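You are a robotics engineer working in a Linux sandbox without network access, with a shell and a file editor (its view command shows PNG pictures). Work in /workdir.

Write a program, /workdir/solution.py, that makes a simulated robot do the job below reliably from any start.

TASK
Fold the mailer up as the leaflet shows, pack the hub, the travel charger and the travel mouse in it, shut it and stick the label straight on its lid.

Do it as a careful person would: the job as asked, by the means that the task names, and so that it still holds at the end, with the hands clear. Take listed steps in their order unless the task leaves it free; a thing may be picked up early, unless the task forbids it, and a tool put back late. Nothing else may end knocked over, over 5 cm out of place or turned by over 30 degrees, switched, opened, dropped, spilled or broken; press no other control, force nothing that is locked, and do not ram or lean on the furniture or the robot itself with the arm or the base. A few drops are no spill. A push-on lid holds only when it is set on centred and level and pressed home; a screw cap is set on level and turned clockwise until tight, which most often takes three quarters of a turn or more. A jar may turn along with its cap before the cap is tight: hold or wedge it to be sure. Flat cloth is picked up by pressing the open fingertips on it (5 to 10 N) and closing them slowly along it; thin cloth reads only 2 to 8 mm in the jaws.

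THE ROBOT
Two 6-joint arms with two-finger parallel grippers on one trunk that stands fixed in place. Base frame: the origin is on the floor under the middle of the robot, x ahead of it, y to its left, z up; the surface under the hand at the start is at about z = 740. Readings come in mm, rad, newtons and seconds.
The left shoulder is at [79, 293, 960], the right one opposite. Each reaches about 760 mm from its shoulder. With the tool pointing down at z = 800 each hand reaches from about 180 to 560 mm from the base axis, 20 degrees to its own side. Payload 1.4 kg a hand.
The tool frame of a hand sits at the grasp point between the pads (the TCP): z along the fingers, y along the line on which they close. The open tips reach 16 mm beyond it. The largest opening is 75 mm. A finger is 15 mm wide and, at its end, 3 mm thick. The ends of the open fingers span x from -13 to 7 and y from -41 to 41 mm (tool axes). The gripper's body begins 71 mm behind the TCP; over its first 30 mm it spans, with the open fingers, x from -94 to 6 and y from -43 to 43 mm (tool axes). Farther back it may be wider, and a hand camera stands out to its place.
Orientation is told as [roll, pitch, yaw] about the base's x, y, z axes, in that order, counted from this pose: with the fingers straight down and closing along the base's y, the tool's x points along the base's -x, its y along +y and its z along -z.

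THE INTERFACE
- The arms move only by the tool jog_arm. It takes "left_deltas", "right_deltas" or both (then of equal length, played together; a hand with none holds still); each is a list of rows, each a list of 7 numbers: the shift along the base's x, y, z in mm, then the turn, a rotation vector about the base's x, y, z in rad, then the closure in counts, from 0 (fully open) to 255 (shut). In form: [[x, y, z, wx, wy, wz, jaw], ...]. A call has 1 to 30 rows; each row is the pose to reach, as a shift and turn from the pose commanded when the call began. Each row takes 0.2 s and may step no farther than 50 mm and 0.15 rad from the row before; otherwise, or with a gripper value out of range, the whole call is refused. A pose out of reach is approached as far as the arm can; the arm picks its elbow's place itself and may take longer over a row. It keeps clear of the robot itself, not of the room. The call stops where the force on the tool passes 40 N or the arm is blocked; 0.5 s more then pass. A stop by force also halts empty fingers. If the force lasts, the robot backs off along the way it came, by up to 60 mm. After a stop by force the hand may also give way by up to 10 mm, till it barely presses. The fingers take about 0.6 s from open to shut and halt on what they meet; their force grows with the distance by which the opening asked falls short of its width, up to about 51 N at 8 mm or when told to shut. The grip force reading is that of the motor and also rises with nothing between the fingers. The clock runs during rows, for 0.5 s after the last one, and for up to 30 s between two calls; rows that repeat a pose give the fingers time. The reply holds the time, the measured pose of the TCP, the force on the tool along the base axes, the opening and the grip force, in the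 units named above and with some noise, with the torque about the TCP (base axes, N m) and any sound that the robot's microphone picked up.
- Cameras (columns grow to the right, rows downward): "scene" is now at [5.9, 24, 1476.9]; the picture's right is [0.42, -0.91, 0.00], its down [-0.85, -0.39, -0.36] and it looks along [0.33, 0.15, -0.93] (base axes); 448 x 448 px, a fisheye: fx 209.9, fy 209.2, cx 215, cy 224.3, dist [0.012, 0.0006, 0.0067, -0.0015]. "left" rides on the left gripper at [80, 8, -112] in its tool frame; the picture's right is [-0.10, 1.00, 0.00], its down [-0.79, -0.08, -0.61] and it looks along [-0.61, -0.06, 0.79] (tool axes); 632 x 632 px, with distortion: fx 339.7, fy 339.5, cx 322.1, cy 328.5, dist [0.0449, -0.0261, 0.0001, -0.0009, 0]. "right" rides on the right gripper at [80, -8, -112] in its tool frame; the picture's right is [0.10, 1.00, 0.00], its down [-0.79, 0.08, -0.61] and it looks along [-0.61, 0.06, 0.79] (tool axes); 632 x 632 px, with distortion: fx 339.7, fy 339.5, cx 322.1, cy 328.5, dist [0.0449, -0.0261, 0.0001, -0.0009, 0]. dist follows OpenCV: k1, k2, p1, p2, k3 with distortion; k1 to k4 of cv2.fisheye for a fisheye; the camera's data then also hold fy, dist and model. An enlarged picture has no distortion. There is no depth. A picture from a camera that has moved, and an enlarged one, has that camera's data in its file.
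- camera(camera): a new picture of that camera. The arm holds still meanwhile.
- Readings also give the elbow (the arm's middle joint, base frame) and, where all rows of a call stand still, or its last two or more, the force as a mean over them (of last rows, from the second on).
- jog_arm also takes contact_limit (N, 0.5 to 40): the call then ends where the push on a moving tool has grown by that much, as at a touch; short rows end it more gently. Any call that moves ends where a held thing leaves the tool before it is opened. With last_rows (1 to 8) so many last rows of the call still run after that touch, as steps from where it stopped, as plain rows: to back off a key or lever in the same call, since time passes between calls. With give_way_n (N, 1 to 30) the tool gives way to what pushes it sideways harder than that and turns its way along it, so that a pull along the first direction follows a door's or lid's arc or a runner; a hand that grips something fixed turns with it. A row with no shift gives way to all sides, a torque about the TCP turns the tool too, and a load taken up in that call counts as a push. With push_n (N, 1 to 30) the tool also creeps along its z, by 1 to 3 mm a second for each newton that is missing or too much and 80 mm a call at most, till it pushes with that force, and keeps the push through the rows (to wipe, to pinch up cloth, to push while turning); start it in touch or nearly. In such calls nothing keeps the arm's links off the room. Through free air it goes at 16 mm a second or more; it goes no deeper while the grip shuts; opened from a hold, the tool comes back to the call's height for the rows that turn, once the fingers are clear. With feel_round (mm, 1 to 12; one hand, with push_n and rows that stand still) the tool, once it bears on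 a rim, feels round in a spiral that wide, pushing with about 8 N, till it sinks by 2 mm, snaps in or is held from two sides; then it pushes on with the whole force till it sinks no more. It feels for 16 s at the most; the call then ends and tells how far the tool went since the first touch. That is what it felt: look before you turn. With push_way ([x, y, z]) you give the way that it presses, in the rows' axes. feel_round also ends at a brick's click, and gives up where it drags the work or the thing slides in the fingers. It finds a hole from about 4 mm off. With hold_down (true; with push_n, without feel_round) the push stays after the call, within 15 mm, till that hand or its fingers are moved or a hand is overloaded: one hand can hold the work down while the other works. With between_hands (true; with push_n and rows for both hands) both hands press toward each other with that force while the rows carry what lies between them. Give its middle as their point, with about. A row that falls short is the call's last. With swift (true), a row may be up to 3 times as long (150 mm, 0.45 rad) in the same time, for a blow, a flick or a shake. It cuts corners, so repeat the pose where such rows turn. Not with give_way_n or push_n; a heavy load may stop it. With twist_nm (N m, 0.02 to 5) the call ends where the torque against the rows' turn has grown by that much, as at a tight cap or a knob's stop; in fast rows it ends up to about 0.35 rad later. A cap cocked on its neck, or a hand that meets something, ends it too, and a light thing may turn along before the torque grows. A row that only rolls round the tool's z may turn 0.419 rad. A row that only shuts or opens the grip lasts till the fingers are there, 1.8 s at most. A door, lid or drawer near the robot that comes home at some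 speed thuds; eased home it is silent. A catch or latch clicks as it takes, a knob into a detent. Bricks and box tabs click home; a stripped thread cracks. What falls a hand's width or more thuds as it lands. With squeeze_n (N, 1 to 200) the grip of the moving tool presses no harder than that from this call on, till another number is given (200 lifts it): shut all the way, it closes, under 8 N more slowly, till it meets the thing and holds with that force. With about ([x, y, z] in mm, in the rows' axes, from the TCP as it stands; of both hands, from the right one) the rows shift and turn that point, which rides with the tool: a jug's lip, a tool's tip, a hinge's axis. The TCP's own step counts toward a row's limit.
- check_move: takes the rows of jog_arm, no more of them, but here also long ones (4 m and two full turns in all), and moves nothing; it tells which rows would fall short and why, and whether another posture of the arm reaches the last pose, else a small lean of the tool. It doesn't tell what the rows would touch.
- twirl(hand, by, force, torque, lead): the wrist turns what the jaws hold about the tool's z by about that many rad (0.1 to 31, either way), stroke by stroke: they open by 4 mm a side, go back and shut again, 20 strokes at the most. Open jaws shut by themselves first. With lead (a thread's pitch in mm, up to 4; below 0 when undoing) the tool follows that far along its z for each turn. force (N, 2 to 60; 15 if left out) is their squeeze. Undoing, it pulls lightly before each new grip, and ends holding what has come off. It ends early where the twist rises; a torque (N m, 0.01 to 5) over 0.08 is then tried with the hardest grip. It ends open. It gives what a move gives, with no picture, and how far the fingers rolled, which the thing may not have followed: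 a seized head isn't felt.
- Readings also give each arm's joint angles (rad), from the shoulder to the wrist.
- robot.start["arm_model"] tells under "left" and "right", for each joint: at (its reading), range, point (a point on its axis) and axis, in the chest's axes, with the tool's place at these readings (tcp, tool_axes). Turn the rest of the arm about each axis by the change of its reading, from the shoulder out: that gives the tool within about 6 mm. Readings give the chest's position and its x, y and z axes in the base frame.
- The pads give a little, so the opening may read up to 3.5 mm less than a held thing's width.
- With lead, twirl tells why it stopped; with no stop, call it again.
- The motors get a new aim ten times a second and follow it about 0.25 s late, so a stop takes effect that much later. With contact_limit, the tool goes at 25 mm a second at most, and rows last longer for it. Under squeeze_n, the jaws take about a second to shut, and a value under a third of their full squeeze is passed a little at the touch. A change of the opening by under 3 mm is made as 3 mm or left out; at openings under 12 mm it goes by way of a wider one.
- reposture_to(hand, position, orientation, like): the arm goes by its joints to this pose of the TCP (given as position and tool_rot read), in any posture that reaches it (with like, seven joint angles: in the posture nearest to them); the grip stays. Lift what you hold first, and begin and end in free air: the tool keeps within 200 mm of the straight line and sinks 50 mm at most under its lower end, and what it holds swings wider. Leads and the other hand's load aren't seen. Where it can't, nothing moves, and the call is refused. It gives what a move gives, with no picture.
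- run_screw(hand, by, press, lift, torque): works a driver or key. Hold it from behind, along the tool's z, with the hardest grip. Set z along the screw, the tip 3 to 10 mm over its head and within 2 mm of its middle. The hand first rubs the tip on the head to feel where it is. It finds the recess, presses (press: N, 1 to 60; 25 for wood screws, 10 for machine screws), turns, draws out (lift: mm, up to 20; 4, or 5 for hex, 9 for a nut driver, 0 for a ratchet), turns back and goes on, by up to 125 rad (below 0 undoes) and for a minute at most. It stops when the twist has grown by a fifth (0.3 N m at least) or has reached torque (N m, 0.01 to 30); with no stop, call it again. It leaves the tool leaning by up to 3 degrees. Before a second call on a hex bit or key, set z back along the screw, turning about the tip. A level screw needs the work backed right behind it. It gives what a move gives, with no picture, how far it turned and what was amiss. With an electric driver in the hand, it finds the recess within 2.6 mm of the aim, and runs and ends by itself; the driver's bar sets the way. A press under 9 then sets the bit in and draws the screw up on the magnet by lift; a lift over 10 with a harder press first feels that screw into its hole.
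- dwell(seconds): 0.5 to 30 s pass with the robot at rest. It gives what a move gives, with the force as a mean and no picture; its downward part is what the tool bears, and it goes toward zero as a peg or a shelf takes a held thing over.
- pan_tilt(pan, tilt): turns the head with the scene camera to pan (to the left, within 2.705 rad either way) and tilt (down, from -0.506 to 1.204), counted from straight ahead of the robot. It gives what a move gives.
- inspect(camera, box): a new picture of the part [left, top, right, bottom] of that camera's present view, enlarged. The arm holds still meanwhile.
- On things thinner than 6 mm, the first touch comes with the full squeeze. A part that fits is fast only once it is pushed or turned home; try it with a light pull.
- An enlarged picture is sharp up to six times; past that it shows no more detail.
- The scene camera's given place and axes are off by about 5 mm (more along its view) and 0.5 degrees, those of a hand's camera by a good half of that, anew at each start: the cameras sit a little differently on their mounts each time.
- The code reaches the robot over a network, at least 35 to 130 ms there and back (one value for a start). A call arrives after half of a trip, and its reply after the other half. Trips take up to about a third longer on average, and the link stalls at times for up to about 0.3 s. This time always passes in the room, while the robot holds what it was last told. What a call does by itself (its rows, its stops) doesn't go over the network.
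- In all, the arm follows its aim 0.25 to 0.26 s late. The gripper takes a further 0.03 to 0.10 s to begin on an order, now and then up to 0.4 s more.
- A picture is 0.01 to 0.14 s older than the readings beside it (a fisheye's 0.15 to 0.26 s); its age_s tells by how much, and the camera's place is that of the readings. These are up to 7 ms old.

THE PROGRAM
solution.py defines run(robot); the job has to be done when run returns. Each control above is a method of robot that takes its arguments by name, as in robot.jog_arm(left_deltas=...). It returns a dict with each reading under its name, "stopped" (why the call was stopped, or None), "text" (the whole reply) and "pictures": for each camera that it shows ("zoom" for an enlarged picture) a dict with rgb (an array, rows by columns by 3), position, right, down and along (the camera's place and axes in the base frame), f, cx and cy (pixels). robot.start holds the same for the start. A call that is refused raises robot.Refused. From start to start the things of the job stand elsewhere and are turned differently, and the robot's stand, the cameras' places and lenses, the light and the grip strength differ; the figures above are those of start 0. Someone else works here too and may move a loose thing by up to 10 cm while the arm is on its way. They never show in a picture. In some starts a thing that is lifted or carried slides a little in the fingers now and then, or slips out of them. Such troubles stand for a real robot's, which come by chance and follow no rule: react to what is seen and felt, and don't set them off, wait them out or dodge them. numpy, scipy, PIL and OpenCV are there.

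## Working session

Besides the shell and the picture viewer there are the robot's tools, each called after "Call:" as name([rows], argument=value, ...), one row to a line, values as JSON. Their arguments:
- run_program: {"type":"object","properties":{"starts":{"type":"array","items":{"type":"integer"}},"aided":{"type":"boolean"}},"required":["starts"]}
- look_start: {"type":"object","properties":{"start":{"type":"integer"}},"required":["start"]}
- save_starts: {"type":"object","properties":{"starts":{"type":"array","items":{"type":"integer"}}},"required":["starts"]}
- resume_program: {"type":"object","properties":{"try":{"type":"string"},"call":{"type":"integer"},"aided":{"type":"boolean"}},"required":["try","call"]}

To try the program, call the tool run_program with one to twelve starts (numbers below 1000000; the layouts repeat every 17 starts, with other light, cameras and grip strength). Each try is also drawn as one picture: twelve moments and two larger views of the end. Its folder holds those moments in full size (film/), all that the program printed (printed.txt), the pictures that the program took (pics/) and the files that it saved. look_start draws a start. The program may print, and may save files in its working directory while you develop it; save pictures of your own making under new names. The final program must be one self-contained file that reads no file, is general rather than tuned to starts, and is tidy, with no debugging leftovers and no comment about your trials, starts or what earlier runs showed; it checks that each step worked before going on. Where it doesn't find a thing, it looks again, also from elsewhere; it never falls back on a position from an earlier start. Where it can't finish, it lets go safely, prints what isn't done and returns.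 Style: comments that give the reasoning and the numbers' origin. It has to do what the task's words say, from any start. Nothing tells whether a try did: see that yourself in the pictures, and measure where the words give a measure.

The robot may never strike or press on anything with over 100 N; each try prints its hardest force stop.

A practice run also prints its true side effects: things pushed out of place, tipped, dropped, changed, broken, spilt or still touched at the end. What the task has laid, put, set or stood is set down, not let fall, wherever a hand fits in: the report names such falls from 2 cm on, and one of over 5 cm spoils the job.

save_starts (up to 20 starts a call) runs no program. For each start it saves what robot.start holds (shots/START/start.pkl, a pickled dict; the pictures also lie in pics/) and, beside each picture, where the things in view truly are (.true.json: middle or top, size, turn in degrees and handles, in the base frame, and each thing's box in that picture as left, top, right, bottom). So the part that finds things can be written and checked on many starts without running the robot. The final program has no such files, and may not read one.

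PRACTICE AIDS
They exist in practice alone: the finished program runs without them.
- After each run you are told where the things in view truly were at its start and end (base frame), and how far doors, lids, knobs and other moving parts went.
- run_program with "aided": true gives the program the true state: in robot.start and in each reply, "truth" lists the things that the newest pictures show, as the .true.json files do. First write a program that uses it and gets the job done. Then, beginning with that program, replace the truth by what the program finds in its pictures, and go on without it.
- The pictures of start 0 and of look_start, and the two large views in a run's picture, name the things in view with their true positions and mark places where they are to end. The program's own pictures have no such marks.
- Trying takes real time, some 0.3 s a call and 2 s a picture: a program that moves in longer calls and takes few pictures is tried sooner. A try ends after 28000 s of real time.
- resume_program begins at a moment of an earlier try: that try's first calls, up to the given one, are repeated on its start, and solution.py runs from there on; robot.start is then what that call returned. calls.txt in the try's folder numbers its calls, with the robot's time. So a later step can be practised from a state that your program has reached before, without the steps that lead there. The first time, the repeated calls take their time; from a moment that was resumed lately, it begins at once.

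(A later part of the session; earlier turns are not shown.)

```bash
cd /workdir && cat src/d_blank.py src/d_sight.py
```

```text
# ---------------------------------------------------------------- the flat blank as a gauge
# The blank's outline is large, flat and known, so a picture of it tells where the camera was.

CELL = 4.0                          # the table is mapped in cells of this size, over the arms' reach
MAP_X, MAP_Y = np.arange(120, 800, CELL), np.arange(-680, 600, CELL)
# Logarithms of red/blue and red/green of the brown card, over those of the grey table.
CARD_TINT = np.array([0.52, 0.20])
# The corner of each open fingertip that is topmost in the hand camera's picture.
FINGER_ENDS = np.array([[5.5, -39.7, -0.3], [5.5, 39.7, -0.3]])


def grid(xs, ys, z):
    x, y = np.meshgrid(xs, ys, indexing="ij")
    return np.stack([x, y, np.full(x.shape, z)], -1)


def tints(logs):
    return np.stack([logs[..., 0] - logs[..., 2], logs[..., 0] - logs[..., 1]], -1)


def spot_blank(picture):
    """(x, y, heading) of the blank to a cell and a few degrees, and how much of it was seen."""
    tint = tints(picture.sample(picture.logs(), grid(MAP_X, MAP_Y, TABLE_Z)))
    middle = tint[(MAP_X > 320) & (MAP_X < 680)][:, abs(MAP_Y + 50) < 450].reshape(-1, 2)
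    tint -= np.nanpercentile(middle, 35, axis=0)
    card = (np.linalg.norm((tint - CARD_TINT) / [0.28, 0.10], axis=-1) < 1).astype(np.float32)
    reach = int(310 / CELL)
    card = cv2.copyMakeBorder(card, reach, reach, reach, reach, cv2.BORDER_CONSTANT)
    best = (0.0, None)
    for heading in range(-180, 180, 3):
        corners = OUTLINE @ about(UP, heading)[:2, :2].T / CELL + reach
        shape = cv2.fillPoly(np.zeros((2 * reach + 1,) * 2, np.float32), [corners[:, ::-1].round().astype(np.int32)], 1)
        # Card just outside the outline counts against a place.
        score = cv2.matchTemplate(card, (2 * shape - cv2.dilate(shape, np.ones((9, 9)))) / shape.sum(), cv2.TM_CCORR)
        i, j = np.unravel_index(score.argmax(), score.shape)
        if score[i, j] > best[0]:
            best = (score[i, j], np.array([MAP_X[i], MAP_Y[j], heading]))
    return best[1], best[0]


def find_outline(picture, logs, camera, reach):
    """Outline points of the blank, the pixels within reach where brown turns to grey, and the normals."""
    points, normals = edge_points(OUTLINE, 6.0)
    # Of a cut edge that faces the camera it is the lower rim that borders on the table.
    points[:, 2] = np.where(np.sum((camera[:3, 3] - points) * normals, 1) > 0, 0, CARD)
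    at = picture.pixels(points, camera)
    along = picture.pixels(points + np.cross(UP, normals), camera) - at
    across = unit(np.c_[-along[:, 1], along[:, 0]])
    steps = np.arange(-reach - 4, reach + 4.1, 0.5)
    lines = np.moveaxis(at[:, None] + across[:, None] * steps[:, None], -1, 0)[::-1]
    brown = map_coordinates(logs[..., 0] - logs[..., 2], lines, order=1, cval=np.nan)
    light = map_coordinates(logs[..., 1], lines, order=1)
    kernel = -np.arange(-8, 9) * np.exp(-np.arange(-8, 9) ** 2 / 12.5)
    drop = np.nan_to_num(sliding_window_view(brown, 17, 1) @ (kernel / kernel[:8].sum()))
    drop[light[:, 16:] < light[:, :-16] - 0.35] = 0         # that is the edge of a dark finger
    rows, top = np.arange(len(at)), drop.argmax(1).clip(1, drop.shape[1] - 2)
    before, peak, after = (drop[rows, top + k] for k in (-1, 0, 1))
    fine = 0.5 * (before - after) / (before - 2 * peak + after - 1e-9)
    good = (peak > 0.15) & (abs(fine) <= 0.6) & (before > 0) & (after > 0)
    # In the logarithms a blurred edge lies 0.3 pixels inside the card.
    found = at + across * (steps[top + 8] + fine / 2 + 0.3)[:, None]
    return points[good], found[good], across[good]


def fit_outline(picture, camera_for, spread, reaches):
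    """Fit the numbers that camera_for turns into the camera's pose in the blank's frame.

    Returns them with the covariance of that pose, or None if the outline wasn't found."""
    logs, spread = picture.logs(), np.asarray(spread, float)
    numbers = np.zeros(len(spread))
    for reach in reaches:
        points, found, across = find_outline(picture, logs, camera_for(numbers), reach)
        if len(points) < 70:                                # of some 250
            return None

        def misses(camera):
            return np.sum((picture.pixels(points, camera) - found) * across, 1)
        numbers = least_squares(lambda x: np.r_[misses(camera_for(x)), x / spread * reach ** 2 / 200], numbers,
                                loss="cauchy", f_scale=reach / 5, x_scale=spread, ftol=1e-4).x
    camera = camera_for(numbers)
    if np.median(abs(misses(camera))) > 0.6:
        return None
    slopes = np.array([(misses(camera @ nudge(step)) - misses(camera)) / 1e-4 for step in 1e-4 * np.eye(6)])
    return numbers, np.linalg.inv(slopes @ slopes.T) * 0.5 ** 2


def finger_end(picture, near):
    """The pixel at the top of the dark fingertip near the given one; None against a dark ground."""
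    zoom, half = 4, 16
    left, top = int(near[0]) - half, int(near[1]) - half
    patch = picture.rgb[top:top + 2 * half + 8, left:left + 2 * half].mean(-1)
    patch = cv2.resize(patch, None, fx=zoom, fy=zoom, interpolation=cv2.INTER_CUBIC)
    dark, light = np.percentile(patch[-8 * zoom:], 10), np.percentile(patch, 60)
    if light < 1.6 * dark:
        return None
    _, blobs, stats, _ = cv2.connectedComponentsWithStats((patch < (dark + light) / 2).astype(np.uint8))
    finger = 1 + stats[1:, cv2.CC_STAT_AREA].argmax()
    row = stats[finger, cv2.CC_STAT_TOP]
    columns = np.nonzero(blobs[row:row + 3 * zoom] == finger)[1]
    return np.array([left + (columns.mean() + 0.5) / zoom, top + row / zoom]) - 0.5 if row else None


def sight_blank(arm, picture, blank):
    """Learn about an arm's errors from its camera's picture of the blank, which lies at a known pose."""
    ends = [finger_end(picture, near) for near in picture.pixels(FINGER_ENDS, arm.camera_seat())]
    if all(end is not None for end in ends):
        arm.finger_ends.append(ends)
    guess = invert(blank) @ picture.frame
    # At first the camera may be off by 8 degrees, which is 48 pixels.
    reaches = (50, 40, 30, 20, 10, 5, 3, 3) if len(arm.sightings) < 3 else (20, 10, 5, 3, 3)
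    fit = fit_outline(picture, lambda x: guess @ nudge(x), [10, 10, 10, 0.08, 0.08, 0.08], reaches)
    if fit is None:
        return False
    # The model of the arm is itself good to 0.3 mm and a thousandth of a rad.
    weights = np.linalg.cholesky(np.linalg.inv(fit[1] + np.diag([0.3] * 3 + [0.001] * 3) ** 2)).T
    arm.sightings.append((arm.joints - arm.slack, invert(blank @ guess @ nudge(fit[0])), weights))

    def misses(errors):
        seat, out = arm.camera_seat(errors), [(errors - USUAL) / SPREAD]
        for joints, into_camera, weight in arm.sightings:
            off = into_camera @ arm.tip_at(joints, errors) @ seat
            out.append(weight @ np.r_[off[:3, 3], off[2, 1], off[0, 2], off[1, 0]])
        if arm.finger_ends:
            out.append((picture.pixels(FINGER_ENDS, seat) - np.median(arm.finger_ends, 0)).ravel() / 0.3)
        return np.concatenate(out)
    arm.errors = least_squares(misses, arm.errors, loss="soft_l1", f_scale=2, x_scale=SPREAD, ftol=1e-3).x
    return True



# ---------------------------------------------------------------- the things on the table

# Length, width, heights of the rim that faces the camera and of the far one, and how square the
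# outline is (2 would be an ellipse); then light and the two tints over those of the table.
LOOKS = {
    "hub": (105, 34, 2, 17, 50, (-0.03, -0.08, -0.03)),
    "travel charger": (64, 44, 2, 19, 50, (0.35, -0.04, -0.02)),
    "travel mouse": (95, 55, 10, 10, 2.5, (-0.60, -0.50, -0.19)),
    "label": (91, 102, 75, 75, 50, (0.44, -0.04, -0.02))}
GOODS = ("hub", "travel charger", "travel mouse")
GOODS_HEIGHT = 23.0
LOW, TALL = 45.0, 82.0              # heights allowed for a small thing that has to stay, and for a large one
SURE, LIKELY = 0.35, 0.22           # a thing in plain view has a likeness of 0.4 to 0.7


def footprint(name, place, margin=0.0):
    x, y = np.array(LOOKS[name][:2]) / 2 + margin
    return placed(place, rectangle(-x, x, -y, y))


def colours(picture, blur=0.8):
    logs = picture.logs(blur)
    return np.dstack([logs[..., 1], tints(logs)])


def disc(radius):
    return cv2.getStructuringElement(cv2.MORPH_ELLIPSE, (2 * int(radius / CELL) + 1,) * 2)


def cells(points):
    """The indices of the table's map for points."""
    at = ((np.asarray(points)[..., :2] - [MAP_X[0], MAP_Y[0]]) / CELL).round().astype(int)
    return tuple(np.moveaxis(at.clip(0, [len(MAP_X) - 1, len(MAP_Y) - 1]), -1, 0))


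def patch(corners):
    """The cells of the map within a polygon."""
    return cv2.fillPoly(np.zeros((len(MAP_X), len(MAP_Y)), np.uint8), [np.int32(np.c_[cells(corners)[::-1]])], 1)


def placed(places, points):
    """Points (x, y) of a thing, for each of many places (x, y, heading) of it."""
    places = np.asarray(places, float)[..., None, :]
    x, y, c, s = *np.transpose(points)[:2], cos(places[..., 2]), sin(places[..., 2])
    return np.stack([places[..., 0] + c * x - s * y, places[..., 1] + s * x + c * y], -1)


def likeness(picture, image, look, places, probe):
    """From 0 to 1 for each place: has it the thing's colour, with a step within probe mm of all four sides?"""
    length, width, low, high, power, colour = look

    def at(points, z):
        flat = placed(places, points)
        return np.nan_to_num(picture.sample(image, np.dstack([flat, TABLE_Z + z + 0 * flat[..., 0]])), nan=9)
    t = np.linspace(-0.8, 0.8, 8)
    bulge = (1 - abs(t) ** power) ** (1 / power)
    rim = np.r_[np.c_[bulge, t], np.c_[-bulge, t], np.c_[t, bulge], np.c_[t, -bulge]] * [length / 2, width / 2]
    out = np.repeat([(1, 0), (-1, 0), (0, 1), (0, -1)], 8, 0)
    facing = np.sum((picture.frame[:2, 3] - placed(places, rim)) * placed(places * [0, 0, 1], out), -1) > 0
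    outmost, sides = np.where(facing, low, high), 0
    for z, share in ((outmost, 0.6), (high, 0.4)):
        step = (at(rim + probe * out, z) - at(rim - probe * out, z)).clip(-1, 1)
        step /= np.linalg.norm(step, axis=-1, keepdims=True) + (0.3 if low > 50 else 0.12)
        # Along a true side the steps are alike, so they are averaged with their signs.
        sides += share * np.linalg.norm(step.reshape(-1, 8, 4, 3).mean(2), axis=-1)
    inside = at(np.r_[0.35 * rim[::4], 0.75 * rim[1::3]], high)
    off = np.sum(((inside - colour) / ([0.3, 0.15, 0.07] + np.abs(colour) / 4)) ** 2, -1)
    near, far = at(rim + 10 * out, outmost), at(rim + 16 * out, outmost)
    # Behind the label lies the black top of its feeder; round the goods the ground is plain.
    setting = far[:, :8, 0] < -0.5 if low > 50 else np.linalg.norm(near - far, axis=-1) < 0.2
    return sides.prod(1) ** 0.125 * np.exp(-off ** 2).mean(1) * setting.mean(1)


def find_thing(picture, ground, look, spots):
    """The best likeness of a thing at or near the spots (x, y) in a picture, and its place."""
    image = (colours(picture) - ground).astype(np.float32)
    # Only spots of its colour are tried, and only those with an edge in every direction.
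    rough = cv2.morphologyEx(image[..., 0], cv2.MORPH_GRADIENT, np.ones((5, 5)))
    tops = np.c_[spots, np.full(len(spots), TABLE_Z + look[3])][:, None]
    tops = tops[np.all(abs(picture.sample(cv2.blur(image, (9, 9)), tops)[:, 0] - look[5]) < [0.45, 0.14, 0.07], -1)]
    rays = np.arange(12, look[0] * 0.75, 2)[:, None] * [[[cos(a), sin(a), 0]] for a in range(0, 360, 60)]
    edged = picture.sample(rough, tops[:, None] + rays).max(-1) > 0.05
    spots = tops[edged.sum(1) >= 5, 0, :2]
    best = (0.0, None)
    if not len(spots):
        return best
    places = np.array([np.c_[spots, np.full(len(spots), heading)] for heading in range(-90, 90, 9)])
    scores = np.concatenate([likeness(picture, image, look, row, 4.0) for row in places])
    around = np.mgrid[-2:3, -2:3, -2:3].reshape(3, -1).T
    for place in places.reshape(-1, 3)[np.argsort(-scores)[:4]]:
        for step, probe in ((2.5, 2.5), (1.0, 1.5), (0.4, 1.2)):
            scores = likeness(picture, image, look, place + step * around, probe)
            place = place + step * around[scores.argmax()]
        if scores.max() > best[0]:
            best = (scores.max(), place)
    return best


def map_table(pictures, blank):
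    """The colour of the table, and the cells in which it is bare all the way to the blank."""
    points = grid(MAP_X, MAP_Y, TABLE_Z)
    layers = np.full(points.shape[:2] + (4,), np.nan, np.float32)
    for picture in pictures:
        image = colours(picture, 1.5)
        rough = cv2.morphologyEx(image[..., 0], cv2.MORPH_GRADIENT, np.ones((5, 5)))
        seen = picture.sample(np.dstack([image, rough]), points)
        layers = np.where(np.isnan(seen[..., :1]), layers, seen)
    ring = cv2.dilate(blank, disc(40)) > cv2.dilate(blank, disc(12))
    ground = np.nanmedian(layers[ring, :3], 0)
    plain = (layers[..., 3] < 0.09) & np.all(abs(layers[..., :3] - ground) < [0.6, 0.14, 0.07], -1)
    _, parts = cv2.connectedComponents(cv2.morphologyEx(plain.astype(np.uint8), cv2.MORPH_OPEN, disc(8)), connectivity=4)
    bare = np.isin(parts, parts[ring]) & (parts > 0)
    return ground, bare.astype(np.uint8)


def find_edge(picture):
    """The x of the table's front edge from a hand's camera over it: the floor beyond is darker."""
    xs, y = np.arange(165, picture.frame[0, 3] + 10), picture.frame[1, 3]
    blue = picture.sample(picture.logs(), grid(xs, np.arange(y - 200, y + 200, 2.0), TABLE_Z))[..., 2]
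    rise = np.nan_to_num(blue[2:] - blue[:-2]).clip(-0.4, 0.4).mean(1)
    return xs[rise.argmax() + 1] if rise.max() > 0.06 else None


# ---------------------------------------------------------------- the mailer as it is folded

def arm_balls(arm):
    """Balls (middle, radius) that cover an arm with its hand."""
    joints, tip = arm.chain(arm.joints)[1], arm.tip
    balls = [(middle, 50) for i in (1, 2, 3) for middle in np.linspace(joints[i], joints[i + 1], 6)]
    return balls + [(carry(tip, ball[:3]), ball[3]) for ball in [
        (-44, 0, -190, 45), (-44, 0, -140, 45), (-44, 0, -90, 55), (87, 0, -139, 25), (40, 0, -135, 15)]]


def brownness(picture, ground, edge, arms):
    """1 where a picture shows card, -1 where it doesn't, and 0 where an arm or a dark finger may hide some."""
    image = colours(picture, 0.6) - ground
    share = image[..., 1:] @ CARD_TINT / (CARD_TINT @ CARD_TINT)
    # Card seen at a grazing angle keeps only 0.4 of its tint, so an edge lies at half of what is near.
    half = np.clip(cv2.blur(cv2.dilate(share, np.ones((7, 7))), (5, 5)) / 2, 0.2, 0.5)
    brown = np.where(share > 2.5, -1, np.clip(2 * share / half - 2, -1, 1))     # beyond 2.5 it is orange
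    hidden = cv2.dilate(((image[..., 0] < -0.75) & (share < 0.1)).astype(np.uint8), np.ones((5, 5)))
    for middle, radius in (ball for arm in arms for ball in arm_balls(arm)):
        depth = carry(invert(picture.frame), middle)[2]
        cv2.circle(hidden, picture.pixels(middle).astype(int).tolist(), int(picture.data["f"] * radius / depth), 1, -1)
    # The room's floor, beyond the table's edge, is brownish too.
    beyond = np.c_[rectangle(100, edge + 3, -600, 600), [TABLE_Z] * 4]
    cv2.fillConvexPoly(hidden, np.int32(picture.pixels(beyond)), 1)
    return np.where(hidden, 0, brown).astype(np.float32)


def silhouette(picture, place, folds):
    frames = panel_frames(on_table(*place), folds)
    shape = np.zeros(picture.rgb.shape[:2], np.uint8)
    for name, (_, _, _, corners) in PANELS.items():
        slab = np.c_[np.r_[corners, corners], np.repeat([0, CARD], len(corners))]
        hull = cv2.convexHull(np.int32(16 * picture.pixels(carry(frames[name], slab))))
        cv2.fillConvexPoly(shape, hull, 1, shift=4)
    return shape


def fit_mailer(picture, brown, place, folds, loose):
    """The place, and the angles of the loose panels, with which the mailer's silhouette covers the brown.

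    Also returns the share of it that does."""
    def state(x):
        return place + x[:3] * [1, 1, 0.4], {**folds, **{name: folds.get(name, 0) + by for name, by in zip(loose, x[3:])}}

    def score(x):
        # A panel whose angle doesn't show keeps the one expected.
        return brown[silhouette(picture, *state(x)) > 0].sum() - 2 * abs(x[3:]).sum()
    x = np.zeros(3 + len(loose))
    ways = np.r_[np.eye(len(x)), -np.diff(np.eye(len(x))[3:], axis=0)]      # next panels may turn against each other
    best = score(x)
    for step in (16, 8, 4, 2, 1, 0.5):
        before = None
        while before != best:
            before = best
            for way in np.r_[ways, -ways] * step:
                while (tried := score(x + way)) > best:
                    x, best = x + way, tried
    covered = brown[silhouette(picture, *state(x)) > 0]
    return *state(x), np.sum(covered > 0) / max(np.sum(covered != 0), 0.3 * len(covered), 1)
```

```bash
cd /workdir && cat src/e_bench.py src/e_pack.py
```

```text
# ---------------------------------------------------------------- looking round

# (yaw, lean, toward) of the right hand for its pictures of the blank; the left one mirrors them.
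# They span the postures in which the hands then work.
GAUGE_VIEWS = [(20, 10, 40), (-45, 20, 40), (-20, 35, 90), (45, 40, 80), (95, 30, 100), (135, 15, 60),
               (80, 30, 10), (10, 35, 0)]


def mirrored(side, yaw, lean=0.0, toward=0.0):
    """Axes given for the right hand, for the hand of either side."""
    return hand(-side * yaw, lean, -side * toward)


class Bench(Rig):
    """Gauging the arms, and keeping track of what lies where."""

    def __init__(self, robot):
        super().__init__(robot)
        self.place = None               # x, y and heading of the mailer
        self.folds = {}                 # the angle of each of its panels
        self.things = {}                # x, y and heading of the goods and of the label
        self.ground = None              # the table's colour to the head camera
        self.edge = None                # x of its front edge
        self.spots = None               # the places on it where a loose thing can lie
        self.heights = None             # map of what stands on it and has to stay

    @property
    def box(self):
        return on_table(*self.place)

    def park(self, *arms):
        self.rise(*arms)
        self.play({arm: arm.swing(PARKED, FULL_OPENING) for arm in arms})

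    def rise(self, *arms, height=100.0):
        """Lift hands over the things on the table; those that are far out come nearer as they rise."""
        plans = {}
        for arm in arms:
            lack, way = TABLE_Z + height - arm.aim[2, 3], (arm.points[0] - arm.aim[:3, 3]) * [1, 1, 0]
            for nearer in (0, 0.4, 1) if lack > 5 else ():
                target = pose(lack * (UP + nearer * unit(way))) @ arm.aim
                if arm.solve(target, arm.goal)[1] < 1:
                    plans[arm] = arm.along([target], 180)
                    break
        if plans:
            self.play(plans)

    def overview(self):
        return self.look(grid(MAP_X[[15, -1]], MAP_Y[[15, -5]], TABLE_Z).reshape(-1, 3))

    def look_at_blank(self):
        return self.look(carry(self.box, np.c_[OUTLINE * 1.1, np.zeros(len(OUTLINE))]))

    def gauge_head(self):
        """Find the blank, and correct the head camera's height and tilt so that it lies flat on the table."""
        self.place, seen = spot_blank(self.overview())
        if seen < 0.6:
            return False
        picture = self.look_at_blank()

        def head(x):
            return pose(picture.told[:3, 3] + x[3] * UP, turn([x[4], x[5], 0]) @ picture.told[:3, :3])
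        fit = fit_outline(picture, lambda x: invert(on_table(*(self.place + x[:3]))) @ head(x),
                          [20, 20, 5, 8, 0.01, 0.01], (14, 8, 4, 3, 3))
        if fit is not None:
            self.place, self.head.frame = self.place + fit[0][:3], head(fit[0])
        return fit is not None

    def find_blank(self):
        """Measure where the flat blank lies now, and return how far that is from where it was."""
        before = self.place
        for anew in (False, True, True):
            if anew:
                self.park(*self.arms.values())
                place, seen = spot_blank(self.overview())
                self.place = place if seen > 0.4 else before
            picture = self.look_at_blank()
            fit = fit_outline(picture, lambda x: invert(on_table(*(self.place + x))) @ picture.frame,
                              [30, 30, 10], (20, 12, 6, 3, 3))
            if fit is not None:
                self.place = self.place + fit[0]
                return np.linalg.norm(shift(before, self.place) * [1, 1, 3])
        raise Stuck("the blank can't be found")

    def show_blank(self, arm):
        """Show the blank to a hand's camera from several sides."""
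        middle = carry(self.box, [50, 0, 0])
        for view in GAUGE_VIEWS:
            axes = mirrored(arm.side, *view)
            # The fingers leave the picture free around 20 degrees off the tool's axis.
            sight = axes @ [-sin(20), 0, cos(20)]
            place = middle - 320 * sight - axes @ arm.camera_seat()[:3, 3]
            place = np.clip(place, [230, -300, TABLE_Z + 130], [520, 300, TABLE_Z + 220])
            home = np.r_[arm.points[0, :2] + [250, -arm.side * 150], place[2]]
            for share in (0, 0.25, 0.5, 0.75):
                joints = arm.posture(pose(place + share * (home - place), axes))
                if joints is not None:
                    plan = arm.swing(joints, FULL_OPENING)
                    self.play({arm: plan + plan[-1:] * 3})
                    sight_blank(arm, self.look_from(arm), self.box)
                    break


    def gauge(self):
        for arm in self.arms.values():
            self.anchor(arm)
        self.park(*self.arms.values())
        for tilt in (1.1, 1.0, 1.2):
            self.aim_head(tilt=tilt)
            if self.gauge_head():
                break
        else:
            raise Stuck("the blank can't be found")
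        for arm in self.arms.values():
            for _ in range(3):
                arm.sightings, arm.errors = [], USUAL.copy()
                self.show_blank(arm)
                self.park(arm)
                # If the blank was moved meanwhile, the pictures don't belong together.
                if self.find_blank() < 2 and len(arm.sightings) >= 6:
                    break
            else:
                raise Stuck(f"the {arm.name} arm can't be gauged")

    def measure_edge(self):
        """The robot's own plate hides a near edge from the head, so the hand that will work there looks."""
        arm = self.arms[RIGHT]
        for y in (-150, -250, -50):
            plan = arm.swing(arm.posture(pose([330, y, TABLE_Z + 130], hand(80, 10, 0))), FULL_OPENING)
            self.play({arm: plan + plan[-1:] * 3})
            self.edge = find_edge(self.look_from(arm))
            if self.edge is not None:
                return self.park(arm)
        raise Stuck("the table's edge can't be found")

    def tiles(self):
        return [self.look(grid([x - 150, x + 150], [y - 170, y + 170], TABLE_Z).reshape(-1, 3))
                for x in (330, 600) for y in (390, 130, -130, -420)]

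    def seek(self, name, pictures=None):
        """Find a thing anywhere on the table. Parked arms hide its ends, so they then swing farther out."""
        best = (0.0, None)
        for swung in (0.0, -0.6, 0.4):
            if swung or pictures is None:
                self.rise(*self.arms.values())
                self.play({arm: arm.swing(PARKED + [swung, 0, 0, 0, 0, 0]) for arm in self.arms.values()})
                pictures = self.tiles()
            spots = self.spots[name == "label"]
            for other, place in self.things.items():
                if other != name:
                    spots = spots[np.linalg.norm(spots - place[:2], axis=1) > (70 if other == "label" else 30)]
            best = max([best] + [find_thing(picture, self.ground, LOOKS[name], spots) for picture in pictures],
                       key=lambda found: found[0])
            if best[0] > SURE:
                break
        if best[0] < LIKELY:
            raise Stuck(f"the {name} can't be found")
        self.things[name] = best[1]
        trace(self, "seek", name, best)

    def chart(self):
        """Find the label and the goods, and map what else stands on the table."""
        pictures, free = self.tiles(), patch(placed(self.place, OUTLINE))
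        self.ground, bare = map_table(pictures, free)
        free |= bare
        points = grid(MAP_X, MAP_Y, TABLE_Z)[..., :2]
        reach = np.min([np.linalg.norm(points - arm.points[0, :2], axis=-1) for arm in self.arms.values()], 0)
        # Goods have mostly table round them, unlike the drawings on the leaflet and the print on the label.
        ring = disc(76) - np.pad(disc(60), 4)
        around = cv2.filter2D(np.float32(free), -1, ring / ring.sum())
        self.spots = points[(around > 0.45) & (reach < 620)], points[(free == 0) & (reach < 680)]
        for name in ("label",) + GOODS[::-1]:
            self.seek(name, pictures)
        eye = self.head.frame[:3, 3]
        for name in GOODS:
            foot = footprint(name, self.things[name], 8)
            hidden = eye[:2] + (foot - eye[:2]) * (1 + GOODS_HEIGHT / (eye[2] - TABLE_Z))
            free |= patch(foot) | patch(hidden)
        free[MAP_X < self.edge + 12] = 1
        fixed = cv2.morphologyEx(1 - free, cv2.MORPH_OPEN, disc(12))
        _, parts, stats, _ = cv2.connectedComponentsWithStats(fixed)
        small = stats[parts, cv2.CC_STAT_AREA] * CELL ** 2 < 100 ** 2
        self.heights = np.maximum(fixed * np.where(small, LOW, TALL), TALL * patch(footprint("label", self.things["label"])))

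    def heights_but(self, name=None):
        """The map of heights with the goods in it but one, a little widened."""
        heights = self.heights
        for other in set(GOODS) & set(self.things) - {name}:
            heights = np.maximum(heights, (GOODS_HEIGHT + 5) * patch(footprint(other, self.things[other])))
        return cv2.dilate(heights, disc(4))

    def survey(self, *loose):
        """Measure the mailer's place, and the angles of the panels named; returns how far it has moved."""
        before, folds = self.place, self.folds
        for margin in (40, 160, 40, 40):
            frames = panel_frames(self.box, folds)
            corners = np.concatenate([carry(frames[name], np.pad(PANELS[name][3], ((0, 0), (0, 1)))) for name in PANELS])
            picture = self.look(np.r_[corners + [margin, margin, 0], corners - [margin, margin, 0]])
            brown = brownness(picture, self.ground, self.edge, self.arms.values())
            last, (self.place, self.folds, covered) = self.place, fit_mailer(picture, brown, self.place, folds, loose)
            trace(self, "survey", picture, loose, covered)
            if margin < 100 and covered > 0.6 and np.linalg.norm(shift(last, self.place) * [1, 1, 3]) < 25:
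                return np.linalg.norm(shift(before, self.place) * [1, 1, 2])
        raise Stuck("the mailer isn't to be seen as it should be")


# ---------------------------------------------------------------- the goods

# For each thing: the hand that packs it, its place (x, y, heading) in the box, where it passes the rim,
# the hand's lean along it, and its roll. Lean and roll keep the hand's body off the upright lid. Each
# is led in clear of the walls and then against one, which leaves the most room for the next.
BERTHS = {
    "hub": (LEFT, (33, -42, -90), (12, -26), 22, 18),
    "travel charger": (RIGHT, (-23, -43, 0), (-10, -40), 25, 0),
    "travel mouse": (LEFT, (0, 46, 0), (0, 42), 32, 0)}
GRIP_HEIGHT = 3.0                   # of the fingers' lowest corner over what a thing lies on


def grasp(name, place, lean, skew=0.0, roll=0.0):
    """The pose of a hand that holds a thing across its width, leant along it and rolled about it."""
    height = GRIP_HEIGHT + 6 * sin(lean) + (LOOKS[name][1] + 16) / 2 * abs(sin(roll))
    return on_table(*place) @ pose([0, 0, height], about(UP, skew) @ about([1, 0, 0], roll) @ hand(0, lean))


def above(target):
    """From here the hand's camera sees a thing between the open fingers."""
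    return pose(25 * UP) @ target @ pose([0, 0, -45])


class Packer(Mover):
    def choose_grasp(self, name, place, packing):
        """(cost, arm, the thing's place with the heading that the hand takes, lean, skew, roll)."""
        heights, best = self.heights_but(name), (np.inf,)
        if packing:
            ways = [(0, BERTHS[name][0], BERTHS[name][3], 0, 0)]
        else:
            # Far things can only be taken askew or rolled; they then turn as the jaws shut.
            skews = (0, 20, -20, 35, -35) if name == "hub" else (0, 15, -15)
            ways = sorted((abs(lean - 20) / 5 + abs(skew) / 2 + abs(roll) + 60 * (side != BERTHS[name][0]), side, lean, skew, roll)
                          for side in SIDES for lean in (0, 20, 40) for skew in skews for roll in (0, 10, -10))
        for cost, side, *way in ways:
            for flip in (0, 180) if cost < best[0] else ():
                arm, turned = self.arms[side], place + [0, 0, flip]
                target = grasp(name, turned, *way)
                total = cost + 25 * (hindrance(arm, target, LOOKS[name][1] + 20, heights) + hindrance(arm, above(target), 75, heights))
                if total < best[0]:
                    best = (total, arm, turned, *way)
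        return best

    def sight(self, arm, name):
        """Look at a thing with the hand's camera. Returns how far it is from where it was thought to be."""
        picture, place = self.look_from(arm), self.things[name]
        around = footprint(name, place, 22)
        around = np.c_[np.concatenate(np.linspace(around, np.roll(around, 1, 0), 8)), np.full(32, TABLE_Z)]
        seen = picture.sample(colours(picture), around)
        seen = seen[seen[:, 0] > np.nanpercentile(seen[:, 0], 80) - 0.4]        # without the dark fingers
        ground = np.r_[np.median(seen[:, 0]), np.percentile(seen[:, 1:], 30, axis=0)]
        score, found = find_thing(picture, ground, LOOKS[name], place[:2] + np.mgrid[-12:13:4, -12:13:4].reshape(2, -1).T)
        trace(self, "sight", picture, name, score, None if found is None else found - place)
        if score < LIKELY:
            return np.inf
        self.things[name] = found
        return np.linalg.norm(found[:2] - place[:2])

    def holds(self, arm, name):
        return -8 < arm.gap - LOOKS[name][1] < 8

    def pick(self, name, packing):
        """Take a thing up. Returns the hand and its lean, or None if that didn't work."""
        cost, *choice = self.choose_grasp(name, self.things[name], packing)
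        if cost == np.inf:
            raise Stuck(f"the {name} is out of reach")
        arm, place, lean, skew, roll = choice
        target = grasp(name, place, lean, skew, roll)
        self.rise(arm)
        self.play({arm: arm.swing(arm.solve(pose(35 * UP) @ above(target), arm.posture(above(target)))[0], FULL_OPENING)})
        self.move(arm, [above(target)] * 2)
        self.settle(arm)
        if self.sight(arm, name) > 20:
            return None
        place = np.r_[self.things[name][:2], place[2] + wrap(self.things[name][2] - place[2], 180)]
        target = grasp(name, place, lean, skew, roll)
        self.move(arm, [pose(30 * UP) @ target, target], 70, opening=min(FULL_OPENING, LOOKS[name][1] + 18 + abs(skew) / 2))
        self.move(arm, [target] * 6, opening=0, squeeze_n=25)
        trace(self, "gripped", arm)
        if self.holds(arm, name):
            self.move(arm, [pose(12 * UP) @ target, pose(25 * UP) @ target @ pose([0, 0, -25])], 70)
        if self.holds(arm, name):
            return arm, lean
        self.release(arm, FULL_OPENING, above(target))
        return None

    def release(self, arm, opening, *away):
        self.move(arm, [arm.aim] * 3, opening=min(opening, FULL_OPENING), squeeze_n=200)
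        self.move(arm, away, 100)

    def set_aside(self, name, needed):
        """Put a thing down outside the cells needed, turned so that it can be taken for packing."""
        for _ in range(4):
            place = self.things[name]
            if not np.any(needed & patch(footprint(name, place))) and self.choose_grasp(name, place, True)[0] < 30:
                return
            held = self.pick(name, False)
            if held:
                arm, lean = held
                self.things[name] = self.free_spot(name, arm, lean, needed)
                target = grasp(name, self.things[name], lean)
                self.bring(arm, target)
                self.move(arm, [pose(10 * UP) @ target, target], 70)
                self.release(arm, LOOKS[name][1] + 16, pose(30 * UP) @ target)
            self.seek(name)
            if held and np.linalg.norm(self.things[name][:2] - target[:2, 3]) < 15 and arm.side == BERTHS[name][0]:
                return

    def bring(self, arm, target):
        """Carry a thing to above a pose, no higher than what stands on the way asks for."""
        low = [arm.tip_at(step[0])[:3, 3] for step in arm.swing(arm.posture(pose(45 * UP) @ target))]
        height = max(45, 5 + cv2.dilate(self.heights, disc(50))[cells(low[2:-2] or low)].max())
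        self.rise(arm, height=height + GRIP_HEIGHT)
        self.play({arm: arm.swing(arm.solve(pose(height * UP) @ target, arm.posture(pose(45 * UP) @ target))[0])})

    def free_spot(self, name, arm, lean, needed):
        packer, heights = self.arms[BERTHS[name][0]], self.heights_but(name)
        spots = self.spots[0][::5]
        out = spots - packer.points[0, :2]
        places = np.concatenate([np.c_[spots, bearing(out.T) + turned] for turned in (0, 40, -40)])
        corners = placed(places, edge_points(footprint(name, (0, 0, 0)), 20)[0])
        room = np.min([distances(needed)[cells(corners)] - 12, distances(heights)[cells(corners)] - 30,
                       corners[..., 0] - self.edge - 25], axis=(0, 2))
        cost = np.linalg.norm(places[:, :2] - self.things[name][:2], axis=1) + 20 * np.maximum(0, -room)
        reach = np.linalg.norm(places[:, :2] - arm.points[0, :2], axis=1)
        for place in places[np.argsort(cost + 1000 * (reach > 530))]:
            target = grasp(name, place, lean)
            if self.choose_grasp(name, place, True)[0] == 0 and not any(
                    hindrance(arm, at, FULL_OPENING, heights) for at in (target, pose(45 * UP) @ target)):
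                return place
        raise Stuck(f"there is no room to put the {name} aside")

    def pack(self, name):
        _, berth, entry, lean, roll = BERTHS[name]
        width = LOOKS[name][1]
        for _ in range(4):
            self.set_aside(name, patch(placed(self.place, rectangle(-110, 110, -170, 170))))
            self.park(*self.arms.values())
            self.survey("lid")
            held = self.pick(name, True)
            if held:
                arm = held[0]

                def at(x, y, z):
                    tilted = pose([x, y, CARD + z + width / 2 * sin(roll)], about(UP, berth[2]) @ about([1, 0, 0], roll))
                    return self.box @ tilted @ invert(on_table(0, 0, 0)) @ grasp(name, (0, 0, 0), lean)
                self.bring(arm, at(0, arm.side * 230, -CARD))
                self.move(arm, [at(0, arm.side * 200, 70), at(-20, arm.side * 150, 70), at(-20, entry[1], 70), at(*entry, 62)], 120)
                self.settle(arm)
                trace(self, "over", arm)
                if self.holds(arm, name):
                    self.move(arm, [at(*entry, 40), at(*berth[:2], 26), at(*berth[:2], 0)], 40)
                    trace(self, "down", arm)
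                    self.release(arm, arm.gap + 9, at(*berth[:2], 26), at(*entry, 60), at(-20, entry[1], 90))
                self.stand_by(arm)
            self.seek(name)
            if np.all(abs(carry(invert(self.box), [*self.things[name][:2], TABLE_Z])[:2]) < [FLOOR_X - 12, FLOOR_Y - 25]):
                return
        raise Stuck(f"the {name} doesn't get into the box")
```

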